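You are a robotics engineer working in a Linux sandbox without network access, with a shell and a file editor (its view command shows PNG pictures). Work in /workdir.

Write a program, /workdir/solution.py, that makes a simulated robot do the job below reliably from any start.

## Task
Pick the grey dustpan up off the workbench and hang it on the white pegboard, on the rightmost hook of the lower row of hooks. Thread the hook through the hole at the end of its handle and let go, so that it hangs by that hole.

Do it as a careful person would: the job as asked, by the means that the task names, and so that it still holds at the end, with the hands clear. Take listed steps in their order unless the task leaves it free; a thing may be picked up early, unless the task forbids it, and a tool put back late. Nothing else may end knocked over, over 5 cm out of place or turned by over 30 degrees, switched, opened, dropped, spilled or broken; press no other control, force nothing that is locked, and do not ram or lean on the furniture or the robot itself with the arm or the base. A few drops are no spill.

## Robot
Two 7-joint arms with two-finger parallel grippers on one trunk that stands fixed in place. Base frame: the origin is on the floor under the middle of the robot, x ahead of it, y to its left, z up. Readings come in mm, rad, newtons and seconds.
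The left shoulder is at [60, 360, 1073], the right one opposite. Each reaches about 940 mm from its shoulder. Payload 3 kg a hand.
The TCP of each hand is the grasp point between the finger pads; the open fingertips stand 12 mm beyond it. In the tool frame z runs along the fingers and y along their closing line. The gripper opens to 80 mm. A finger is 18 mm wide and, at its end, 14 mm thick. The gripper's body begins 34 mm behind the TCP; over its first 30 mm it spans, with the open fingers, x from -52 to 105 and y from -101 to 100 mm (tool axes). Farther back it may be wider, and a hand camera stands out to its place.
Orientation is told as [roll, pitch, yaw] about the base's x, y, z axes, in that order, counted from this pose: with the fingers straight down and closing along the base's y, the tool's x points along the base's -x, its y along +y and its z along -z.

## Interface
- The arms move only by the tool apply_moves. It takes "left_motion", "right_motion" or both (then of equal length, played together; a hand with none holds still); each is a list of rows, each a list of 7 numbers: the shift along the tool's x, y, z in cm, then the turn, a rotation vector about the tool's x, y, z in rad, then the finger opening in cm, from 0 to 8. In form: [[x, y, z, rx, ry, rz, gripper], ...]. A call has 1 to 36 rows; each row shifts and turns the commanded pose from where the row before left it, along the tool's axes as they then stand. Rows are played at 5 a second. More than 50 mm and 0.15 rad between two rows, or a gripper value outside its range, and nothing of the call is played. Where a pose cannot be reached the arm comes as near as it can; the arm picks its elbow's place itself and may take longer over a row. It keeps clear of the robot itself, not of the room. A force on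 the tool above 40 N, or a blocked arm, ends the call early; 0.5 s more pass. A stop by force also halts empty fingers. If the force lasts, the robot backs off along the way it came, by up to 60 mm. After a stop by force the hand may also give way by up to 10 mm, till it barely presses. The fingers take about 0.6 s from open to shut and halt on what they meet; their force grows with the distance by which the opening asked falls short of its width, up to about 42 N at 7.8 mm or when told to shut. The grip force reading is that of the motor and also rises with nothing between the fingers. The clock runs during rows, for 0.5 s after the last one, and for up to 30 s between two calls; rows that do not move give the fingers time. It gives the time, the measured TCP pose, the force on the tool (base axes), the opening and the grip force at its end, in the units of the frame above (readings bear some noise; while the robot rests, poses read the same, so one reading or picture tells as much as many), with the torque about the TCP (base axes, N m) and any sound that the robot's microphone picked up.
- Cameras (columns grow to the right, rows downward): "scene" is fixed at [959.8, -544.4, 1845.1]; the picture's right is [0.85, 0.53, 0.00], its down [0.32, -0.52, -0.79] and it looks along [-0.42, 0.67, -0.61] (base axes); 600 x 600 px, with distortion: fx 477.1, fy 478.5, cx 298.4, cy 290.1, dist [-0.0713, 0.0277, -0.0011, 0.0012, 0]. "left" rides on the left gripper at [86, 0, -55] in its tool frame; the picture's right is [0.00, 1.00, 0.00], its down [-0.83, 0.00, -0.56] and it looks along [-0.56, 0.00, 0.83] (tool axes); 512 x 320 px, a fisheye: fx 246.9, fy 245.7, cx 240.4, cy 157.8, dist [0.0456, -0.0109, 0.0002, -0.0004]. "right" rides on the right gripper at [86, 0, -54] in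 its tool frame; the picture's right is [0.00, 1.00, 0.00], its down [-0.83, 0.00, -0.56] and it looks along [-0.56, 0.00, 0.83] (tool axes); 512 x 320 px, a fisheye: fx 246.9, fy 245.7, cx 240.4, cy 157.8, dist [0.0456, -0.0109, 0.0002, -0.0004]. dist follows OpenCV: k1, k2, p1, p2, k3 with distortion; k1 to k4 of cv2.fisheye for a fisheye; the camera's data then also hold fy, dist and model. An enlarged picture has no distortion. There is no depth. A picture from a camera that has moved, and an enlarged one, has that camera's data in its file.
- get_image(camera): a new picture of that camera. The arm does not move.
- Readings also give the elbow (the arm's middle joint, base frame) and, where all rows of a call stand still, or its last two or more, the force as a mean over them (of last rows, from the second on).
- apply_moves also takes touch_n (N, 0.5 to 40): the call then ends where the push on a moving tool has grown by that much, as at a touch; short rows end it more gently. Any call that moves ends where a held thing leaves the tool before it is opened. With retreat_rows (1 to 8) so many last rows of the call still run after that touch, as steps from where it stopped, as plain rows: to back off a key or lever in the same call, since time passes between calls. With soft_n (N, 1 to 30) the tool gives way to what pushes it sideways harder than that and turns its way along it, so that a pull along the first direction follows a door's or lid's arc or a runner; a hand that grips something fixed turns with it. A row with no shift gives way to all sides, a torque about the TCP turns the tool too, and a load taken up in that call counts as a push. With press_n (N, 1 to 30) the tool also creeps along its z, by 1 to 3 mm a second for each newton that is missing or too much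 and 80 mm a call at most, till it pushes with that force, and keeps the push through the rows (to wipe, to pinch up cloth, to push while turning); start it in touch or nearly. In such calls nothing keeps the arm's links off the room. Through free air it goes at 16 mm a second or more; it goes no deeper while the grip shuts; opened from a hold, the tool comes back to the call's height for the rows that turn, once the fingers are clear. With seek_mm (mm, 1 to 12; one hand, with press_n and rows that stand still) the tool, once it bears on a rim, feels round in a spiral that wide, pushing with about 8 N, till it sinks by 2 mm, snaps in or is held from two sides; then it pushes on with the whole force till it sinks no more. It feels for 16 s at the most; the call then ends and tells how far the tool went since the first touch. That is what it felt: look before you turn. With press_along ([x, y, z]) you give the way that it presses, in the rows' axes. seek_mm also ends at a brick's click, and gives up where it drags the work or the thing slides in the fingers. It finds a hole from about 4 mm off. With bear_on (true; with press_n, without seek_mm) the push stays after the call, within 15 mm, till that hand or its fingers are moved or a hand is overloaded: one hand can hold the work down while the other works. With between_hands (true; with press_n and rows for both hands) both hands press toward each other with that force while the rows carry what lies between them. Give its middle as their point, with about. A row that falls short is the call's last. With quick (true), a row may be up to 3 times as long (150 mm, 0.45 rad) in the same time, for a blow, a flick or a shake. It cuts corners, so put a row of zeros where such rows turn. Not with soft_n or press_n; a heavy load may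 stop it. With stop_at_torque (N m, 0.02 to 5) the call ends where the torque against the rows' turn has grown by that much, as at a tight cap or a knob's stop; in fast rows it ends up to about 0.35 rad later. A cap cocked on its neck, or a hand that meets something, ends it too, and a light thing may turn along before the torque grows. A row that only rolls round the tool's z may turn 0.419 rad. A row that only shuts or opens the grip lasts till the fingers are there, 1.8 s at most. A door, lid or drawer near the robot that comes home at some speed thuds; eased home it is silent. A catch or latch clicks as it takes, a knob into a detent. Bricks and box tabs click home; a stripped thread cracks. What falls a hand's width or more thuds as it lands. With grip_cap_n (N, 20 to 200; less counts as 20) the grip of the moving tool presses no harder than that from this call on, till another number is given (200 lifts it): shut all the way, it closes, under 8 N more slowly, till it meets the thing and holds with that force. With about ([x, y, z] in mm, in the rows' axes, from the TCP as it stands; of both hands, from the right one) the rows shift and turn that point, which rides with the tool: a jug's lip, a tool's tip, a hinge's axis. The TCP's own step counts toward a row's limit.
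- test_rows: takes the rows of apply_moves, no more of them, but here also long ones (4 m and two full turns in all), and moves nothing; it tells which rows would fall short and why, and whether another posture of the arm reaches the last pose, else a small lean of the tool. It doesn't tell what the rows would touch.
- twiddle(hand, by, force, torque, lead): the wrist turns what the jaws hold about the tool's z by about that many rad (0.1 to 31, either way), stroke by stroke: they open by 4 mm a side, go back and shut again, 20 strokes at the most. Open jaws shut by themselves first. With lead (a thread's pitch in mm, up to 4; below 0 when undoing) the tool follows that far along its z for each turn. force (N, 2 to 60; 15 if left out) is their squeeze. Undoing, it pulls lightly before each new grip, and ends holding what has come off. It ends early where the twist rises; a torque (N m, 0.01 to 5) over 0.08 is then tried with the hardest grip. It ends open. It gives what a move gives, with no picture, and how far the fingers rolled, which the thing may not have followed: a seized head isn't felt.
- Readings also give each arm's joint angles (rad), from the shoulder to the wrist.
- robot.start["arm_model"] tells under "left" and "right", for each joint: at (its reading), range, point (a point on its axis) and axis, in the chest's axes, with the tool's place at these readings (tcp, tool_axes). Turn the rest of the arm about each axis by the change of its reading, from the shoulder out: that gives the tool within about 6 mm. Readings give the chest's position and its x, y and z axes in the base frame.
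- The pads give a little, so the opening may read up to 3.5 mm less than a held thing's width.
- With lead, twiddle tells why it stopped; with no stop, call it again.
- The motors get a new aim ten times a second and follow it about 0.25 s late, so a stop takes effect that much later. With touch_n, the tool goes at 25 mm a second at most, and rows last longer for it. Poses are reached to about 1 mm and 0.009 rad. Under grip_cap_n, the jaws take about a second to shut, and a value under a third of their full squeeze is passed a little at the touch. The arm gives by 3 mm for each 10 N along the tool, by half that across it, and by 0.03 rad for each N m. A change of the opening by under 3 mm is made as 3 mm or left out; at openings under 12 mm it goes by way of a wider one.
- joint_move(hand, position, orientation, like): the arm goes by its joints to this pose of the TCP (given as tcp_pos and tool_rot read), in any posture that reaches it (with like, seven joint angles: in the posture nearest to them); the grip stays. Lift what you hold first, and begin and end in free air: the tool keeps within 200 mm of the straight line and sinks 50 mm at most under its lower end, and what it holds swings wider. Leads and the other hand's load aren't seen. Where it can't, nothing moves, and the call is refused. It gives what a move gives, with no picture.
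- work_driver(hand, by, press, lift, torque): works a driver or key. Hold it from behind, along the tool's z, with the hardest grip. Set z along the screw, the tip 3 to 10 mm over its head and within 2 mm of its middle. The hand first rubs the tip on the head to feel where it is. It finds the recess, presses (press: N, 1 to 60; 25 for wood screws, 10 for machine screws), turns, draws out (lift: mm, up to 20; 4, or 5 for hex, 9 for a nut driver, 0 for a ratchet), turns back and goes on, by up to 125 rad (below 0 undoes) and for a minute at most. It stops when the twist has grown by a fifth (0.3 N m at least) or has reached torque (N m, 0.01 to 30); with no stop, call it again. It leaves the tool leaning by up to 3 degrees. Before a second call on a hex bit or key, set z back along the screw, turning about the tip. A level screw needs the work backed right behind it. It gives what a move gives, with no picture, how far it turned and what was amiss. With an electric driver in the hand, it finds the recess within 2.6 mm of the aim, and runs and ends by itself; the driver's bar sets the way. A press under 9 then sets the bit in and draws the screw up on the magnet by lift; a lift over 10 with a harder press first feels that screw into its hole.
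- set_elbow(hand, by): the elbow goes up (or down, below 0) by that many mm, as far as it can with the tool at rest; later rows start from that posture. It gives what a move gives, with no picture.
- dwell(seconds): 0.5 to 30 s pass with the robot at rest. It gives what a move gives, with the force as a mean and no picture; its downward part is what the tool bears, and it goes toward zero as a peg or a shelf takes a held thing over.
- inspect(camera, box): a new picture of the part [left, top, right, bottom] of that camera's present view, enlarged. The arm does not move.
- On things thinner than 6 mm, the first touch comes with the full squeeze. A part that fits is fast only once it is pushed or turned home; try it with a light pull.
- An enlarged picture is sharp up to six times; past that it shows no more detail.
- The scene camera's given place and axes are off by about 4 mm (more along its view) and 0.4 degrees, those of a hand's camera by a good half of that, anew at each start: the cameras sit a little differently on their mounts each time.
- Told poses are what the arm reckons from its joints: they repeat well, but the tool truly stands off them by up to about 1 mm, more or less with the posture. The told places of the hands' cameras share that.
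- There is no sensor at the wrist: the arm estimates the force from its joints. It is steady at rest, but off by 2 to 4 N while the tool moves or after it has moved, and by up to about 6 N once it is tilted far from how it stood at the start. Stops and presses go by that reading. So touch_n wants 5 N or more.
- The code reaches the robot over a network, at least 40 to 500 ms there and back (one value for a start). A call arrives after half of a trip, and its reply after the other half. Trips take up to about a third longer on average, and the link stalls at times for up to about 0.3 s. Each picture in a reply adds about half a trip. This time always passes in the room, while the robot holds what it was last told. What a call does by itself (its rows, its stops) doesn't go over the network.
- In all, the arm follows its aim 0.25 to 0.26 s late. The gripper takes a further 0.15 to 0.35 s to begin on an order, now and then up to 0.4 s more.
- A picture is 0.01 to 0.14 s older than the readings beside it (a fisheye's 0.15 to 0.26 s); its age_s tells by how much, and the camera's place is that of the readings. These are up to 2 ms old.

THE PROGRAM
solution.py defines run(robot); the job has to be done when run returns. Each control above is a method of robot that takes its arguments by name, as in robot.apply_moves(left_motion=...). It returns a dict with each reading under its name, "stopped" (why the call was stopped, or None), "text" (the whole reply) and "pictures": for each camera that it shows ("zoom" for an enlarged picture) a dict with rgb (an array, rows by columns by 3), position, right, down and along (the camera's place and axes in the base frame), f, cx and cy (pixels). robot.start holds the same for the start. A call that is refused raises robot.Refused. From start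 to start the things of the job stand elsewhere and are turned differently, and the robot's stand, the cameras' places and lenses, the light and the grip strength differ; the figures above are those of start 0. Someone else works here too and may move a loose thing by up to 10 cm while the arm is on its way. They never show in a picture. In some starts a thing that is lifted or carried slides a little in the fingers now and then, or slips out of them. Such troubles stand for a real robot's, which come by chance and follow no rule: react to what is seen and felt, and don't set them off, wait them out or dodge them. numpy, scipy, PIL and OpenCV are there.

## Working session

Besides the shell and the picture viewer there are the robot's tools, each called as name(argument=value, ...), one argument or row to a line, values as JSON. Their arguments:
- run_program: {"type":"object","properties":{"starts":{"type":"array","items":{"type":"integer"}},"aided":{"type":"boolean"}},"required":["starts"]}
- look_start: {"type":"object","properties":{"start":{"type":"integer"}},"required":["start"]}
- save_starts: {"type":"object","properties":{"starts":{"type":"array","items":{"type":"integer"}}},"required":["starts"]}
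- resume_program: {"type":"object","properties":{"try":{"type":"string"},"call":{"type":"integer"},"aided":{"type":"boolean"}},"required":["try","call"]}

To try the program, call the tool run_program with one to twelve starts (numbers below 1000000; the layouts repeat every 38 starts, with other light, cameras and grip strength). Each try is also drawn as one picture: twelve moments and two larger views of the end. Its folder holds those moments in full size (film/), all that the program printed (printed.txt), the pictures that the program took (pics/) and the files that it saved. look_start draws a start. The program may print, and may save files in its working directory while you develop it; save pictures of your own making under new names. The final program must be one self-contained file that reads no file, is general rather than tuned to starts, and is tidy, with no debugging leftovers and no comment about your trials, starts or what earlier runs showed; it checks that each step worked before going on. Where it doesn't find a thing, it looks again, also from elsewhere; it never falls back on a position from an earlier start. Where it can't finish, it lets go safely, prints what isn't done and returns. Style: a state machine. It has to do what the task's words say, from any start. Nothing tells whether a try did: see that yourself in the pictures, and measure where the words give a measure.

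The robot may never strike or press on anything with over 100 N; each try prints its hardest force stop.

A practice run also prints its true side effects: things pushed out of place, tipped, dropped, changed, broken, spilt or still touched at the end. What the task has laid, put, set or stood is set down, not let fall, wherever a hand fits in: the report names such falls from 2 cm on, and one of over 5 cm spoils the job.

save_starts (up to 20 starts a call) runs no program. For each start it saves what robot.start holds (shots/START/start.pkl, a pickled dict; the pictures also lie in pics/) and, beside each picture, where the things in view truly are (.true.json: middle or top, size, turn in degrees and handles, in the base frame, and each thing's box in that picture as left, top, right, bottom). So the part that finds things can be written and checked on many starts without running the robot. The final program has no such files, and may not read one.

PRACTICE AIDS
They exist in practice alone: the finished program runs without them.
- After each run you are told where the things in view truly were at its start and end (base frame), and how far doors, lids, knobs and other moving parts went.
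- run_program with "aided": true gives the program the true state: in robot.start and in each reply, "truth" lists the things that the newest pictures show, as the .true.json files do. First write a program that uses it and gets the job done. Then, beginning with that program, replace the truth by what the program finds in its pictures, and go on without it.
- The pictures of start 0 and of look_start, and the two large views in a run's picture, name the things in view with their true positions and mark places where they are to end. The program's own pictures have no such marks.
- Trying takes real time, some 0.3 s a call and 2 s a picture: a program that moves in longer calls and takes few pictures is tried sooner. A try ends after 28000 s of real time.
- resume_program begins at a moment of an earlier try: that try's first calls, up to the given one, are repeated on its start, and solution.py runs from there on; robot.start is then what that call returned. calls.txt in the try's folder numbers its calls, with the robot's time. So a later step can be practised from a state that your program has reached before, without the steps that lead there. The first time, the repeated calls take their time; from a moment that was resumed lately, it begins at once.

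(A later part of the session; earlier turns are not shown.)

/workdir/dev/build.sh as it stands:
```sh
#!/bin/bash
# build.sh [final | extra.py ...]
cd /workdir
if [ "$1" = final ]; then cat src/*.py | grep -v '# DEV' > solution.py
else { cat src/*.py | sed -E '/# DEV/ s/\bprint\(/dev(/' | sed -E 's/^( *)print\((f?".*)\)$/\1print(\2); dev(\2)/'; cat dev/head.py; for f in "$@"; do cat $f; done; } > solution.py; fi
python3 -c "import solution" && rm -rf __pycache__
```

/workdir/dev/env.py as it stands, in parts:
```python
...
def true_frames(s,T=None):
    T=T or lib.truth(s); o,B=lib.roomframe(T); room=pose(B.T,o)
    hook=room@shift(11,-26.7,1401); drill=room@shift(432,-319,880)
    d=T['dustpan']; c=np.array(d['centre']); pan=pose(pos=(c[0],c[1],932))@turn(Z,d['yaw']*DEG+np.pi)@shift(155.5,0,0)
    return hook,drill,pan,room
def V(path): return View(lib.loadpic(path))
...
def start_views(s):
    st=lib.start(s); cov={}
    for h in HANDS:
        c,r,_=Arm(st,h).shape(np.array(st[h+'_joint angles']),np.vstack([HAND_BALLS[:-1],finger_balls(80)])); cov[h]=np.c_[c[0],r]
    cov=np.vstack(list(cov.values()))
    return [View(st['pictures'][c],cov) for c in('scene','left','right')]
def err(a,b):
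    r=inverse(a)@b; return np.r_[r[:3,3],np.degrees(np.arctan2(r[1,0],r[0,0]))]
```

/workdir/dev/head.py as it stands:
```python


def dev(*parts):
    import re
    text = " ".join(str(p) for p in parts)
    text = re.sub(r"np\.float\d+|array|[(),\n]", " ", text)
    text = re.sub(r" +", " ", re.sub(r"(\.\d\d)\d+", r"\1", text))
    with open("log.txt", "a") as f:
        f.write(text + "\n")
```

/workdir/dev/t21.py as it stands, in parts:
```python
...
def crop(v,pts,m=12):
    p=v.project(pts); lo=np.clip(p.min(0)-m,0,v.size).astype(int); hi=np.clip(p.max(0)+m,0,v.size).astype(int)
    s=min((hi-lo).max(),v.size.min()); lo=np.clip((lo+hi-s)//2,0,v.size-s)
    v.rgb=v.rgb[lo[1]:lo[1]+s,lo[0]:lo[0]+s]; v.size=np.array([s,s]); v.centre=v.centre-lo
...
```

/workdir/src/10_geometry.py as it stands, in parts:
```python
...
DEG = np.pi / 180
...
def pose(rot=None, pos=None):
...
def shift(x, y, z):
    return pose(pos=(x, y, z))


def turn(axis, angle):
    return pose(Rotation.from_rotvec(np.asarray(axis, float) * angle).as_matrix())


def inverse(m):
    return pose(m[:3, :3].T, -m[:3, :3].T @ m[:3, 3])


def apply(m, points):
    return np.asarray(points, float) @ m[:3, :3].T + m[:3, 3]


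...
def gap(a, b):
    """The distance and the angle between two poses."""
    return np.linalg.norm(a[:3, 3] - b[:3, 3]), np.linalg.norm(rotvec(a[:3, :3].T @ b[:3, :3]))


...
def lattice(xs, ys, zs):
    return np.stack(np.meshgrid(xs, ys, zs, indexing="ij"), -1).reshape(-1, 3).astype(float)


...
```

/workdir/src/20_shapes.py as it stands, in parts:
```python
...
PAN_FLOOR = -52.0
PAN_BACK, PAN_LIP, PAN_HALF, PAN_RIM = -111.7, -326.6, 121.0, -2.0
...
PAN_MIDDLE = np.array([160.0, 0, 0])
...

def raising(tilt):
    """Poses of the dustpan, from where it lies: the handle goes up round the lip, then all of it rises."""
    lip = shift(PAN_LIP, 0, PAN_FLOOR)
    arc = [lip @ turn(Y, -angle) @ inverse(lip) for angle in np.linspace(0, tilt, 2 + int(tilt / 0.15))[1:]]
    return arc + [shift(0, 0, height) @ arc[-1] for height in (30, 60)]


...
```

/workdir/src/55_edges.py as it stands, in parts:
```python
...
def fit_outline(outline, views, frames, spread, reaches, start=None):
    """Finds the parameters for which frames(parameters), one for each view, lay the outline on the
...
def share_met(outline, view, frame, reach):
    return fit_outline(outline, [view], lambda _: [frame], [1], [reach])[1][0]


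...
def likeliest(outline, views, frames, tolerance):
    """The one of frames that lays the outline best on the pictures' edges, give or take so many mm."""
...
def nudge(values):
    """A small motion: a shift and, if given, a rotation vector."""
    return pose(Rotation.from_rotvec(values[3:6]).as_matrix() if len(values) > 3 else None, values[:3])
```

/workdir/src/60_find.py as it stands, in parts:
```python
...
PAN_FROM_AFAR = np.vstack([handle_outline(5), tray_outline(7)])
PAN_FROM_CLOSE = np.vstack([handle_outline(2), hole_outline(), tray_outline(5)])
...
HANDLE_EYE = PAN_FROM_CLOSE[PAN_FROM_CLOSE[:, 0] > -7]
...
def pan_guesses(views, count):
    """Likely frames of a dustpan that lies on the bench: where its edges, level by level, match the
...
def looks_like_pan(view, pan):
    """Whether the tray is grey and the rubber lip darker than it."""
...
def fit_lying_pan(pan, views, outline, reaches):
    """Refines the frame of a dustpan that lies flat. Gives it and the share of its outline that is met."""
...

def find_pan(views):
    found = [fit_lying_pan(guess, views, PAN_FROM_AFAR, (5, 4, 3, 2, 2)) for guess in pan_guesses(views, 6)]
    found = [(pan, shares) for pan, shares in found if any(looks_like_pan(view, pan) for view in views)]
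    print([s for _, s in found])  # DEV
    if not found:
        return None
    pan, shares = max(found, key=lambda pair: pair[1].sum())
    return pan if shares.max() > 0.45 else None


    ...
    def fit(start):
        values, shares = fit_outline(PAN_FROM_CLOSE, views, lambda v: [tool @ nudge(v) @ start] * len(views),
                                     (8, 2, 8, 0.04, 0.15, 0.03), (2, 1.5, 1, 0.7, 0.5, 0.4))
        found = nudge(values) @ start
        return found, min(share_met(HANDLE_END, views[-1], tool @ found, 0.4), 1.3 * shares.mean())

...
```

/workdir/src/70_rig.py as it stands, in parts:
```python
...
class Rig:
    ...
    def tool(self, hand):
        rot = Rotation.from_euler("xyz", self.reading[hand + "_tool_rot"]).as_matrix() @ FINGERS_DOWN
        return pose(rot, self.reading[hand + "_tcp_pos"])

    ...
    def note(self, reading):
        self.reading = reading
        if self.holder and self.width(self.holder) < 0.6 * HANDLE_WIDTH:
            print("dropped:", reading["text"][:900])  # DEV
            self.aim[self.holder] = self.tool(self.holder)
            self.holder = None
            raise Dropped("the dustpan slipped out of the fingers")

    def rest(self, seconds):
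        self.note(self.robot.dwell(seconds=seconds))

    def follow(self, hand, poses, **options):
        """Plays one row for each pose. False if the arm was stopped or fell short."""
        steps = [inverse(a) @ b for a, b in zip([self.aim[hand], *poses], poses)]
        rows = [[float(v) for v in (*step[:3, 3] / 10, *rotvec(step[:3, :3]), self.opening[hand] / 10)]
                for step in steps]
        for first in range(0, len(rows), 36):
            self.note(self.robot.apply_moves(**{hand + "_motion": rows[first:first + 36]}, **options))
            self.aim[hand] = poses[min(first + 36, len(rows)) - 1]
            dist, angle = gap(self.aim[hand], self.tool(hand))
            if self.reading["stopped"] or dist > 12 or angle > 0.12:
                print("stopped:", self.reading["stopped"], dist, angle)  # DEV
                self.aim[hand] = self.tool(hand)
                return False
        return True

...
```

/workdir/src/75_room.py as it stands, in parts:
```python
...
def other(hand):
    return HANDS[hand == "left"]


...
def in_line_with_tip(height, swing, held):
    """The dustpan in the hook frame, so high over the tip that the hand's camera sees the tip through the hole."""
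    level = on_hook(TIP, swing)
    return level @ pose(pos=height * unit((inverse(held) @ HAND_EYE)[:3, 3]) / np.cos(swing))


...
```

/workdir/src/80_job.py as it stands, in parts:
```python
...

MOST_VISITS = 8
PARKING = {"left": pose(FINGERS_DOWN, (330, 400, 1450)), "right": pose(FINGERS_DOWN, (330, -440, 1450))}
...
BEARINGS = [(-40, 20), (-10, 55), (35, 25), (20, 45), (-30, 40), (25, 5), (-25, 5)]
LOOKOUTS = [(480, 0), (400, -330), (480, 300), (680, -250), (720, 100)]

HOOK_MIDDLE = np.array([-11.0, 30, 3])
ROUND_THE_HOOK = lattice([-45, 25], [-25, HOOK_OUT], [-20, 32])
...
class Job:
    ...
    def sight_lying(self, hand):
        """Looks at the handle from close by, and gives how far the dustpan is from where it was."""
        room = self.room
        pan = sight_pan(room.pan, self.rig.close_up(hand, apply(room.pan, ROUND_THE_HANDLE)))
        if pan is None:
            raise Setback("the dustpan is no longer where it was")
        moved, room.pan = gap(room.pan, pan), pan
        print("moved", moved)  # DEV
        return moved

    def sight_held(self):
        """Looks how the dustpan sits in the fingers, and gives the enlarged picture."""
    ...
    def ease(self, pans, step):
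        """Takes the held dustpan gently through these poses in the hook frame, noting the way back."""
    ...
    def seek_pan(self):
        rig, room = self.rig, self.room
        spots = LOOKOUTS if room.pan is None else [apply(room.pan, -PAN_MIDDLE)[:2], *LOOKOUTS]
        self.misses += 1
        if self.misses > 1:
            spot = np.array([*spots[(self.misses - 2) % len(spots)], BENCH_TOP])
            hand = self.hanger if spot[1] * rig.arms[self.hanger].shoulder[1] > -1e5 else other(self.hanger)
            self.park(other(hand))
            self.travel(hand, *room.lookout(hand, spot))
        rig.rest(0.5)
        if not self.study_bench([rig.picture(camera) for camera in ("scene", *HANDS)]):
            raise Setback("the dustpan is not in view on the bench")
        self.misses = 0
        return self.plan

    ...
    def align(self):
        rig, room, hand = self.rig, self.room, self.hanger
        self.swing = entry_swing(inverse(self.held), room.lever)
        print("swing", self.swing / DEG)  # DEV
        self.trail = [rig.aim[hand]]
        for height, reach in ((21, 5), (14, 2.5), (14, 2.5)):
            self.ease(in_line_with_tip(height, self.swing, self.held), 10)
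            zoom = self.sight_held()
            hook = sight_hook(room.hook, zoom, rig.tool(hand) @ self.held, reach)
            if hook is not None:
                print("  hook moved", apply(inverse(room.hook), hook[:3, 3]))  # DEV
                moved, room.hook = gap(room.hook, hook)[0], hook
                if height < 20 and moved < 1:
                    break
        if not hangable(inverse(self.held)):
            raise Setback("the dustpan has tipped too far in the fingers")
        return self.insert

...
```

View /workdir/runs/028_start82/film.png

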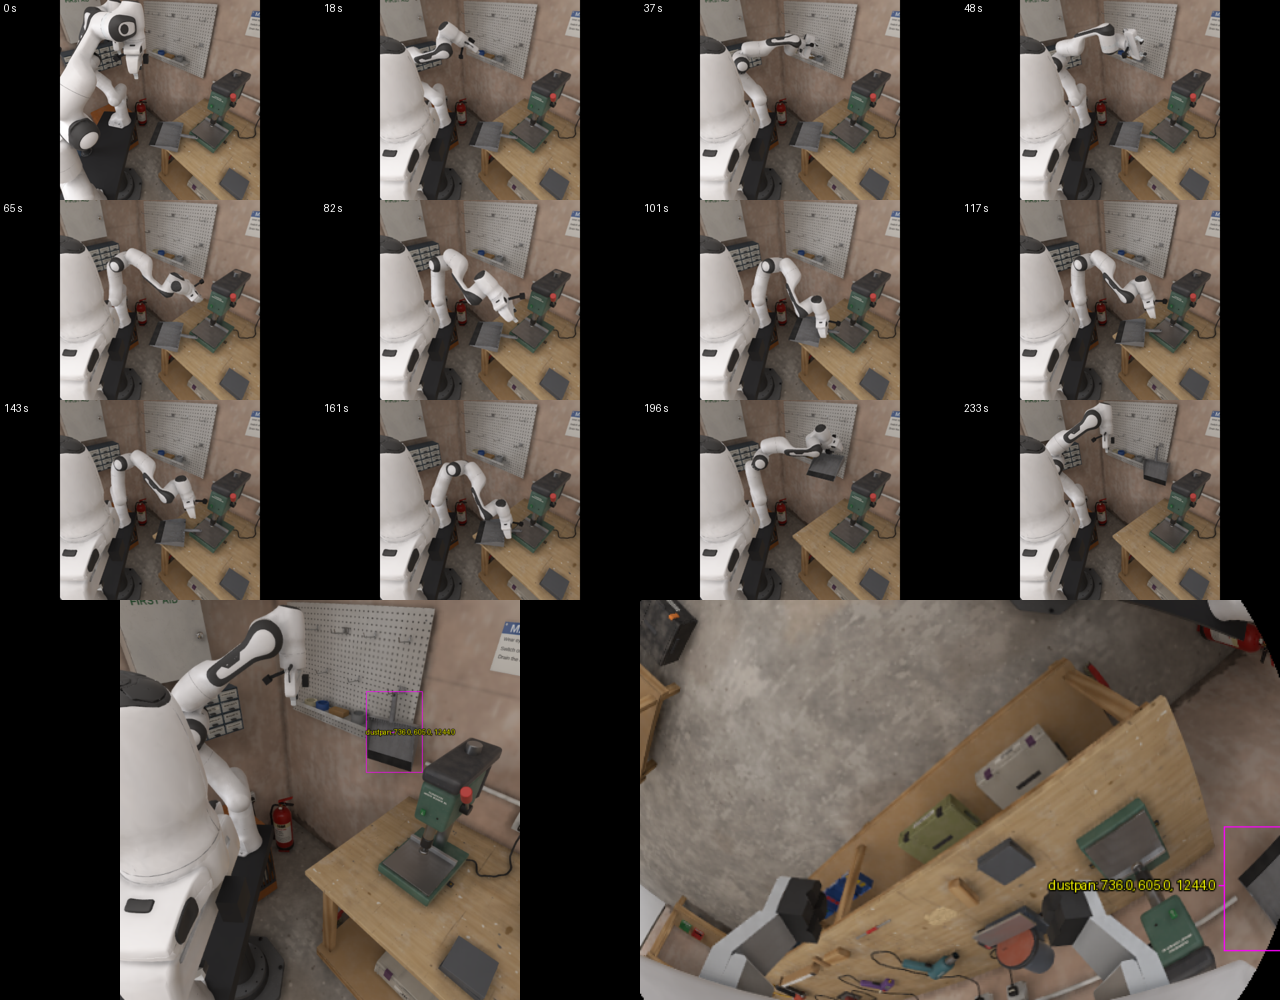

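```bash
cd /workdir && cat dev/env.py dev/m.py dev/t33.py; python3 - <<'E'
from PIL import Image
d='runs/028_start82/'
ims=[Image.open(d+p).convert('RGB') for p in ['film/07_117s.png','pics/100_scene.png','pics/101_left.png','pics/111_left.png','pics/112_zoom.png']]
print([i.size for i in ims])
W=Image.new('RGB',(1540,1240))
W.paste(ims[0].resize((600,600)),(0,0));W.paste(ims[1],(600,0));W.paste(ims[2],(0,600));W.paste(ims[3],(0,920));W.paste(ims[4].resize((640,640)),(520,600))
W.crop((0,0,1200,1240)).save('dev/a.jpg',quality=88)
E
```

```text
import glob,sys,pickle,json,time
_src=''.join(open(f).read() for f in sorted(glob.glob('/workdir/src/*.py')))
exec(compile(_src,'/workdir/solution_all.py','exec'))
sys.path.insert(0,'/workdir/dev')
import lib
np.set_printoptions(precision=2,suppress=True,linewidth=170)
def true_frames(s,T=None):
    T=T or lib.truth(s); o,B=lib.roomframe(T); room=pose(B.T,o)
    hook=room@shift(11,-26.7,1401); drill=room@shift(432,-319,880)
    d=T['dustpan']; c=np.array(d['centre']); pan=pose(pos=(c[0],c[1],932))@turn(Z,d['yaw']*DEG+np.pi)@shift(155.5,0,0)
    return hook,drill,pan,room
def V(path): return View(lib.loadpic(path))
def show(items,cols,w,out='/workdir/dev/a.jpg'):
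    I=[]
    for it in items:
        v=it[0]; k=w/v.size[0]; im=cv2.resize(np.clip(v.rgb[...,::-1],0,255).astype(np.uint8),None,fx=k,fy=k,interpolation=cv2.INTER_AREA if k<1 else cv2.INTER_CUBIC)
        for e in it[1:]:
            if isinstance(e,str): cv2.putText(im,e,(3,14),0,.5,(0,255,255),1); continue
            if isinstance(e,tuple):
                m,n,s=drawn(e[0],v,e[1]); P=m[s]; col=e[2] if len(e)>2 else (0,0,255)
            else: P=e; col=(0,255,0)
            for p in P:
                if np.abs(p).max()<5000: cv2.circle(im,tuple(int(x) for x in((p+.5)*k-.5)*16),18,col,-1,cv2.LINE_AA,4)
        I.append(im)
    rows=[]
    for k in range(0,len(I),cols):
        r=I[k:k+cols]; h=max(i.shape[0] for i in r); r=np.hstack([np.pad(i,((0,h-i.shape[0]),(0,0),(0,0))) for i in r]); rows.append(np.pad(r,((0,0),(0,cols*w-r.shape[1]),(0,0))))
    cv2.imwrite(out,np.vstack(rows),[1,88])
def zooms(run): return sorted(glob.glob(f'/workdir/runs/{run}/pics/*_zoom.png'))
def start_views(s):
    st=lib.start(s); cov={}
    for h in HANDS:
        c,r,_=Arm(st,h).shape(np.array(st[h+'_joint angles']),np.vstack([HAND_BALLS[:-1],finger_balls(80)])); cov[h]=np.c_[c[0],r]
    cov=np.vstack(list(cov.values()))
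    return [View(st['pictures'][c],cov) for c in('scene','left','right')]
def err(a,b):
    r=inverse(a)@b; return np.r_[r[:3,3],np.degrees(np.arctan2(r[1,0],r[0,0]))]
import sys,glob,cv2,numpy as np
# montage: m.py cols size files...
cols=int(sys.argv[1]); w=int(sys.argv[2]); I=[]
for f in sys.argv[3:]:
    im=cv2.imread(f); im=cv2.resize(im,(w,int(w*im.shape[0]/im.shape[1])),interpolation=cv2.INTER_AREA); cv2.putText(im,'/'.join(f.split('/')[-3::2])[:-4],(3,14),0,.45,(0,255,255),1); I.append(im)
rows=[]
for k in range(0,len(I),cols):
    r=I[k:k+cols]; h=max(i.shape[0] for i in r); r=[np.pad(i,((0,h-i.shape[0]),(0,0),(0,0))) for i in r]; r=np.hstack(r); rows.append(np.pad(r,((0,0),(0,cols*w-r.shape[1]),(0,0))))
cv2.imwrite('/workdir/dev/a.jpg',np.vstack(rows),[1,90])
from env import *
import io,contextlib,re,os
from multiprocessing import Pool
cv2.setNumThreads(1)
def f(run):
    s=int(run.split('start')[1])%38; pan=true_frames(s)[2]@shift(1.5,0,0); out=[]; rng=np.random.default_rng(s); n=0
    for z in zooms(run):
        k=int(os.path.basename(z)[:3]); w=[p for p in glob.glob(os.path.dirname(z)+f'/{k-1:03d}_*.png') if 'zoom' not in p]
        if not w: continue
        vs=[V(w[0]),V(z)]
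        if np.linalg.norm(vs[0].place-pan[:3,3])>260: continue
        n+=1
        if n>2: break
        L=[]
        for d in (0,25,25,40,40,60,60,100,100):
            a=rng.uniform(0,6.28) if len(L)%2 else rng.choice([0,np.pi]); prior=pan@shift(d*np.cos(a),d*np.sin(a),0)
            steps=np.arange(-15,16,3); st=likeliest(PAN_FROM_CLOSE,vs,[prior@pose(pos=q) for q in lattice(steps,steps,[0])],1.5)
            p,sh=fit_lying_pan(st,vs,PAN_FROM_CLOSE,(3,2,1.5,1,.7,.7)); e=share_met(PAN_FROM_CLOSE[PAN_FROM_CLOSE[:,0]>-7],vs[1],p,.7); L.append(f'{sh.mean():.2f}/{e:.2f}({gap(p,pan)[0]:.0f})')
        out.append(run+' '+' '.join(L))
    return '\n'.join(out)
if __name__=='__main__':
    with Pool(2) as P:
        for l in P.imap(f,sys.argv[1:]): print(l)
[(640, 400), (600, 600), (512, 320), (512, 320), (512, 512)]
```

View /workdir/dev/a.jpg

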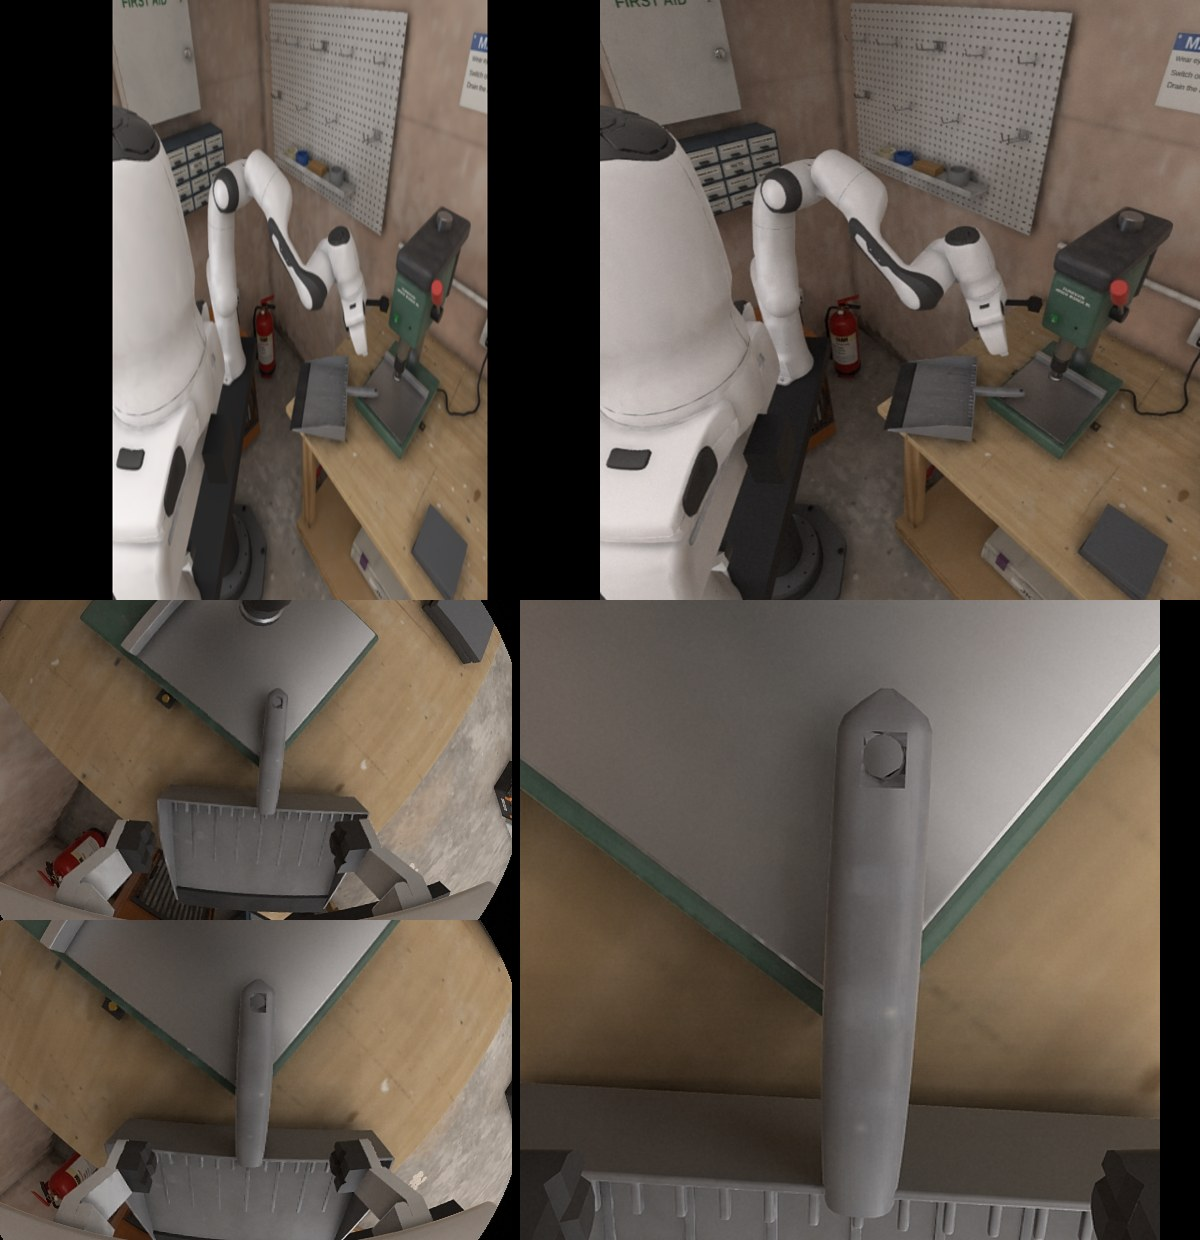

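```bash
cd /workdir && cat > dev/t37.py <<'E'
from env import *
d='/workdir/runs/028_start82/pics/'
def propped(pan,tilt):
    lip=shift(PAN_LIP,0,PAN_FLOOR); return pan@lip@turn(Y,-tilt)@inverse(lip)
def fit6(pan,views,outline,reaches):
    mid=pose(pos=-PAN_MIDDLE)
    fr=lambda v:[pan@mid@nudge(v)@inverse(mid)]*len(views)
    v,s=fit_outline(outline,views,fr,(15,15,8,.05,.05,.1),reaches); return fr(v)[0],s
def desc(p): return p[:3,3], Rotation.from_matrix(p[:3,:3]).as_euler('xyz',degrees=True), apply(p,(PAN_LIP,0,PAN_FLOOR))[2]-880
for names in (('095_scene','096_left','097_right'),('100_scene','101_left','102_right')):
    vs=[V(d+n+'.png') for n in names]
    g=pan_guesses(vs,6); p=find_pan(vs); print('flat',desc(p))
    for t in (0,4,8,12):
        steps=np.arange(-24,25,4)
        st=likeliest(PAN_FROM_AFAR,vs,[propped(p@pose(pos=s),t*DEG) for s in lattice(steps,steps,[0])],2.5)
        q,s=fit6(st,vs,PAN_FROM_AFAR,(5,4,3,2,2)); print(t,s,desc(q))
for names in (('111_left','112_zoom'),('116_left','117_zoom')):
    vs=[V(d+n+'.png') for n in names]
    for t in (0,4,8,12):
        steps=np.arange(-15,16,3)
        st=likeliest(PAN_FROM_CLOSE,vs,[propped(p@pose(pos=s),t*DEG) for s in lattice(steps,steps,[0])],1.5)
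        q,s=fit6(st,vs,PAN_FROM_CLOSE,(3,2,1.5,1,.7,.7)); print(t,s,share_met(HANDLE_EYE,vs[-1],q,.7),desc(q))
E
cd dev && OMP_NUM_THREADS=1 python3 t37.py
```

```text
[array([0.58, 0.33, 0.34])]
flat (array([740.53, 107.56, 931.75]), array([ 0.  ,  0.  , -8.77]), np.float64(-0.2505916177656218))
0 [0.36 0.55 0.54] (array([737.94,  90.28, 944.82]), array([-2.09, -2.6 , -9.01]), np.float64(-1.8904625758899556))
4 [0.34 0.71 0.69] (array([737.91,  91.62, 949.2 ]), array([-2.38, -3.35, -8.46]), np.float64(-1.7580270949015357))
8 [0.48 0.37 0.46] (array([730.23,  84.08, 978.19]), array([ 0.46, -7.95, -8.52]), np.float64(1.529349108811516))
12 [0.38 0.32 0.41] (array([725.46,  87.81, 994.65]), array([ -2.1 , -11.04,  -8.32]), np.float64(1.1010678453924356))
[array([0.33, 0.28, 0.59])]
flat (array([742.78, 105.38, 933.16]), array([ 0.  ,  0.  , -6.06]), np.float64(1.155317560293497))
0 [0.37 0.43 0.64] (array([739.26,  98.6 , 941.12]), array([-2.77, -1.9 , -7.  ]), np.float64(-1.5944192921978129))
4 [0.35 0.7  0.69] (array([737.97,  91.67, 949.44]), array([-2.41, -3.37, -8.41]), np.float64(-1.6068344575969604))
8 [0.49 0.37 0.46] (array([733.67,  91.3 , 969.69]), array([ 0.09, -6.37, -7.25]), np.float64(1.7530705578420793))
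12 [0.38 0.35 0.38] (array([726.48,  94.91, 990.17]), array([ -1.37, -10.72,  -7.07]), np.float64(-1.6750531725656401))
0 [0.39 0.53] 0.42006394933062785 (array([739.07,  89.64, 928.  ]), array([-0.13,  1.74, -7.9 ]), np.float64(5.97187138275649))
4 [0.38 0.44] 0.16257748127725394 (array([743.1 ,  92.28, 953.99]), array([-0.74, -3.98, -7.73]), np.float64(-0.5744821279698726))
8 [0.26 0.32] 0.11125082440897542 (array([744.67,  90.43, 971.18]), array([-2.57, -6.4 , -6.37]), np.float64(3.176056688937024))
12 [0.2  0.26] 0.17895763919316973 (array([ 727.01,   92.56, 1000.25]), array([  0.39, -12.78,  -6.63]), np.float64(-2.7242197302415434))
0 [0.41 0.55] 0.5901928694667098 (array([738.3 ,  92.09, 943.66]), array([ 0.25, -3.32, -7.4 ]), np.float64(-7.1490695475155235))
4 [0.38 0.48] 0.14259154212754702 (array([747.91,  91.46, 949.8 ]), array([ 0.83, -0.88, -7.67]), np.float64(12.794800007625668))
8 [0.25 0.29] 0.21540158075156657 (array([733.65,  90.62, 979.63]), array([ 0.45, -7.8 , -6.94]), np.float64(3.797735877245941))
12 [0.28 0.25] 0.030027323360118558 (array([ 744.11,  107.18, 1003.93]), array([  1.46, -14.02,  -8.6 ]), np.float64(-5.629043334999778))
```

```bash
cd /workdir && python3 - <<'E'
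import re
def sub(path,a,b):
    s=open(path).read(); assert s.count(a)==1,(path,a,s.count(a)); open(path,'w').write(s.replace(a,b))
sub('src/60_find.py','''def find_pan(views):
    found = [fit_lying_pan(guess, views, PAN_FROM_AFAR, (5, 4, 3, 2, 2)) for guess in pan_guesses(views, 6)]
    found = [(pan, shares) for pan, shares in found if any(looks_like_pan(view, pan) for view in views)]
    print([s for _, s in found])  # DEV
    if not found:
        return None
    pan, shares = max(found, key=lambda pair: pair[1].sum())
    return pan if shares.max() > 0.45 else None
''','''def fit_propped_pan(flat, views, tilt):
    """Like fit_lying_pan, for a dustpan near the flat one whose handle or back rests on something."""
    steps, middle = np.arange(-24, 25, 4), pose(pos=-PAN_MIDDLE)
    start = likeliest(PAN_FROM_AFAR, views, [flat @ pose(pos=step) @ on_lip(tilt) for step in lattice(steps, steps, [0])], 2.5)

    def frames(values):
        return [start @ middle @ nudge(values) @ inverse(middle)] * len(views)

    values, shares = fit_outline(PAN_FROM_AFAR, views, frames, (15, 15, 4, 0.05, 0.05, 0.1), (5, 4, 3, 2, 2))
    return frames(values)[0], shares


def find_pan(views):
    """The frame of the dustpan on the bench, or None."""
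    found = [fit_lying_pan(guess, views, PAN_FROM_AFAR, (5, 4, 3, 2, 2)) for guess in pan_guesses(views, 6)]
    found = [(pan, shares) for pan, shares in found if any(looks_like_pan(view, pan) for view in views)]
    print([s for _, s in found])  # DEV
    if not found:
        return None
    flat = max(found, key=lambda fit: fit[1].sum())
    propped = max((fit_propped_pan(flat[0], views, tilt * DEG) for tilt in range(3, 16, 3)), key=lambda fit: fit[1].sum())
    print("propped", propped[1], propped[1].sum() - flat[1].sum(), gap(flat[0], propped[0]), propped[0][2, :2] / DEG)  # DEV
    pan, shares = propped if propped[1].sum() > flat[1].sum() + 0.25 else flat
    return pan if shares.max() > 0.45 else None
''')
sub('src/20_shapes.py','''def raising(tilt):
    """Poses of the dustpan, from where it lies: the handle goes up round the lip, then all of it rises."""
    lip = shift(PAN_LIP, 0, PAN_FLOOR)
    arc = [lip @ turn(Y, -angle) @ inverse(lip) for angle in np.linspace(0, tilt, 2 + int(tilt / 0.15))[1:]]
''','''def on_lip(tilt):
    """The dustpan, from where it lies, with its handle raised round its lip."""
    lip = shift(PAN_LIP, 0, PAN_FLOOR)
    return lip @ turn(Y, -tilt) @ inverse(lip)


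def raising(tilt):
    """Poses of the dustpan, from where it lies: the handle goes up, then all of it rises."""
    arc = [on_lip(angle) for angle in np.linspace(0, tilt, 2 + int(tilt / 0.15))[1:]]
''')
sub('src/70_rig.py','''    def rest(self, seconds):
''','''    def rebase(self, hand):
        """Counts further rows from where the tool is measured to be, since rows add up small errors."""
        self.aim[hand] = self.tool(hand)

    def rest(self, seconds):
''')
s=open('src/70_rig.py').read()
s=s.replace("            self.aim[self.holder] = self.tool(self.holder)\n","            self.rebase(self.holder)\n")
s=s.replace("                self.aim[hand] = self.tool(hand)\n                return False","                self.rebase(hand)\n                return False")
s=s.replace("            self.aim[hand] = self.tool(hand)\n            arrived","            self.rebase(hand)\n            arrived")
open('src/70_rig.py','w').write(s)
sub('src/80_job.py','MOST_VISITS = 8','MOST_VISITS = 12')
sub('src/80_job.py','''        moved, room.pan = gap(room.pan, pan), pan
''','''        self.rig.rebase(hand)
        moved, room.pan = gap(room.pan, pan), pan
''')
sub('src/80_job.py','''        self.trail = [rig.aim[hand]]
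        for height, reach in ((21, 5), (14, 2.5), (14, 2.5)):
            self.ease(in_line_with_tip(height, self.swing, self.held), 10)
            zoom = self.sight_held()
''','''        rig.rebase(hand)
        self.trail = [rig.aim[hand]]
        for height, reach in ((21, 5), (14, 2.5), (14, 2.5)):
            self.ease(in_line_with_tip(height, self.swing, self.held), 10)
            zoom = self.sight_held()
            rig.rebase(hand)
''')
sub('src/80_job.py','''            hand = self.hanger if spot[1] * rig.arms[self.hanger].shoulder[1] > -1e5 else other(self.hanger)
''','''            hand = self.hanger
            if np.linalg.norm(spot - rig.arms[hand].shoulder) > FARTHEST_LOOKOUT:
                hand = other(hand)
''')
sub('src/80_job.py','''(680, -250), (720, 100)]
''','''(680, -250), (720, 100)]
FARTHEST_LOOKOUT = 780.0
''')
E
grep -n "rebase" src/*; cat > dev/t38.py <<'E'
from env import *
import io,contextlib,os
from multiprocessing import Pool
cv2.setNumThreads(1)
def f(s):
    b=io.StringIO(); t=time.time()
    with contextlib.redirect_stdout(b): p=find_pan(start_views(s))
    l=[x for x in b.getvalue().splitlines() if x.startswith('propped')]
    return s,(err(true_frames(s)[2],p).round(1) if p is not None else None),re.sub(r'np.float64|(?<=\.\d\d)\d+','',l[0]) if l else '',round(time.time()-t,1)
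import re
if __name__=='__main__':
    d='/workdir/runs/028_start82/pics/'
    for names in (('095_scene','096_left','097_right'),('100_scene','101_left','102_right')):
        print(find_pan([V(d+n+'.png') for n in names])[:3,3])
    S=sorted(int(os.path.basename(x)) for x in glob.glob('/workdir/shots/*') if os.path.basename(x).isdigit())
    with Pool(2) as P:
        for l in P.imap(f,S): print(*l)
E
cd dev && OMP_NUM_THREADS=1 python3 t38.py
```

```text
src/70_rig.py:51:            self.rebase(self.holder)
src/70_rig.py:55:    def rebase(self, hand):
src/70_rig.py:73:                self.rebase(hand)
src/70_rig.py:106:            self.rebase(hand)
src/80_job.py:129:        self.rig.rebase(hand)
src/80_job.py:311:        rig.rebase(hand)
src/80_job.py:316:            rig.rebase(hand)
[array([0.58, 0.33, 0.34])]
propped [0.34 0.71 0.69] 0.4753646215688889 (np.float64(23.73885473870582), np.float64(0.07172955417231372)) [ 3.34 -2.38]
[737.9   91.62 949.15]
[array([0.33, 0.28, 0.59])]
propped [0.34 0.7  0.69] 0.5342281552214612 (np.float64(21.84171190019519), np.float64(0.08396747588355404)) [ 3.37 -2.42]
[737.97  91.65 949.44]
0 [ 2.  -4.4 -5.1  0.4] propped [0.6  0.4  0.48] 0.13 ((19.96), (0.02)) [ 1.08 -0.82] 3.5
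1 [-0.3  2.7  3.6 -0.3] propped [0.48 0.63 0.41] -0.07 ((5.54), (0.02)) [1.23 0.21] 3.9
2 [-0.8 -3.1  0.6 -0.4] propped [0.35 0.62 0.64] 0.09 ((6.09), (0.01)) [0.07 0.8 ] 3.6
3 [-2.   1.2 -2.7 -0.8] propped [0.28 0.68 0.35] 0.00 ((23.90), (0.08)) [4.16 0.5 ] 3.3
4 [ 1.9 -2.5 -2.1 -0.6] propped [0.52 0.7  0.77] 0.00 ((0.92), (0.02)) [-0.89  0.74] 3.6
5 [-1.8 -5.3  0.8 -0.6] propped [0.66 0.52 0.2 ] -0.37 ((16.55), (0.02)) [1.13 0.71] 3.5
6 [ 1.5 -2.1 -5.6 -0.4] propped [0.48 0.57 0.22] -0.43 ((28.93), (0.07)) [ 4.37 -0.34] 3.6
7 [-3.1  4.9  1.6  0.9] propped [0.55 0.53 0.52] -0.15 ((20.77), (0.06)) [ 3.57 -0.16] 3.4
8 [ 4.6 -4.4 -2.  -0. ] propped [0.23 0.65 0.78] 0.02 ((11.80), (0.04)) [ 2.4  -0.54] 4.1
9 [-2.3  2.8  2.4 -0.3] propped [0.65 0.69 0.56] -0.01 ((5.83), (0.02)) [1.48 0.12] 3.5
10 [ 1.7 -4.2  4.8 -0.2] propped [0.68 0.45 0.66] -0.00 ((4.05), (0.01)) [0.65 0.05] 3.5
11 [-4.8  5.9 -0.8  0.1] propped [0.69 0.45 0.13] -0.21 ((13.33), (0.02)) [ 1.01 -0.76] 4.7
12 [-0.3 -0.7 -1.9 -0.7] propped [0.34 0.62 0.77] -0.09 ((15.30), (0.05)) [ 3.1  -0.01] 3.6
13 [ 0.4 -1.3 -6.1 -0.4] propped [0.47 0.58 0.63] -0.01 ((0.81), (0.00)) [-0.14  0.13] 3.3
14 [ 1.8 -2.3 -0.3 -0.2] propped [0.47 0.66 0.62] 0.00 ((0.86), (0.02)) [-0.16  1.45] 3.7
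15 [-1.5 -2.3  3.8  0. ] propped [0.32 0.63 0.76] 0.03 ((3.36), (0.01)) [-0.79  0.34] 3.4
16 [ 3.3  1.7  2.1 -0. ] propped [0.68 0.68 0.39] -0.04 ((8.95), (0.02)) [1.09 0.46] 3.4
17 [ 4.3 -3.5  0.2 -0.5] propped [0.31 0.67 0.53] 0.10 ((7.57), (0.06)) [-2.65 -2.5 ] 3.3
18 [ 0.1 -1.4 -5.1 -0.3] propped [0.6  0.71 0.76] -0.00 ((0.86), (0.00)) [0.27 0.15] 4.3
19 [-1.8 -0.5 -2.7 -0. ] propped [0.63 0.72 0.56] 0.00 ((0.81), (0.00)) [-0.34  0.37] 3.5
20 [-1.6 -5.4 -4.  -1.1] propped [0.66 0.56 0.66] 0.05 ((4.68), (0.02)) [-1.23  0.6 ] 3.5
21 [ 2.3  1.5  1.7 -0.3] propped [0.68 0.59 0.44] 0.16 ((7.19), (0.01)) [-0.56 -0.15] 3.6
22 [6.2 3.3 6.  0. ] propped [0.59 0.67 0.71] 0.00 ((2.01), (0.00)) [ 0.27 -0.08] 3.3
23 [-1.6 -2.   2.4 -0.5] propped [0.54 0.72 0.7 ] 0.01 ((1.48), (0.01)) [-0.5   0.32] 3.5
24 [-2.5  5.2  2.4  0.3] propped [0.66 0.55 0.7 ] 0.02 ((10.79), (0.04)) [2.3  0.55] 3.3
25 [ 1.2  1.4 -0.7  0.4] propped [0.59 0.51 0.63] -0.11 ((12.27), (0.04)) [2.58 0.13] 3.5
26 [ 4.4 -3.2  3.7  0.2] propped [0.5  0.69 0.61] -0.14 ((8.78), (0.02)) [ 0.34 -1.64] 3.4
27 [ 0.4 -5.  -0.9 -0.5] propped [0.39 0.51 0.63] -0.07 ((19.19), (0.07)) [ 4.11 -0.15] 3.4
28 [-3.5  2.4  5.3 -0.7] propped [0.72 0.42 0.47] -0.16 ((13.45), (0.02)) [1.18 0.04] 3.4
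29 [ 1.6 -3.8 -2.1 -0.5] propped [0.67 0.74 0.71] 0.01 ((1.75), (0.01)) [-0.42 -0.54] 3.5
30 [ 3.8 -4.7 -2.1 -0.6] propped [0.65 0.59 0.39] 0.03 ((5.08), (0.02)) [ 0.85 -1.15] 3.3
31 [-0.5 -3.3 -5.3 -0.5] propped [0.46 0.73 0.65] -0.01 ((0.67), (0.00)) [ 0.36 -0.34] 3.3
32 [-2.7 -8.  -1.4 -0.2] propped [0.32 0.55 0.67] 0.06 ((36.82), (0.15)) [8.7  1.45] 3.2
33 [ 0.4  1.4 -0.5  0. ] propped [0.36 0.72 0.5 ] -0.03 ((3.98), (0.02)) [0.51 1.53] 3.4
34 [ 1.2  0.2 -1.6  0.3] propped [0.69 0.69 0.78] 0.02 ((1.88), (0.00)) [0.48 0.06] 3.2
35 [-0.6  0.3 -2.2  0.3] propped [0.62 0.49 0.65] -0.04 ((14.91), (0.04)) [ 2.22 -1.38] 3.5
36 [-1.4 -9.2 -2.5 -1.4] propped [0.64 0.54 0.49] -0.01 ((0.76), (0.00)) [-0.36 -0.18] 3.7
37 [ 8.2 -3.7  4.9 -0.4] propped [0.19 0.34 0.75] 0.12 ((12.24), (0.04)) [2.19 0.57] 3.5
```

```bash
cd /workdir && dev/build.sh
```

```text
(no output)
```

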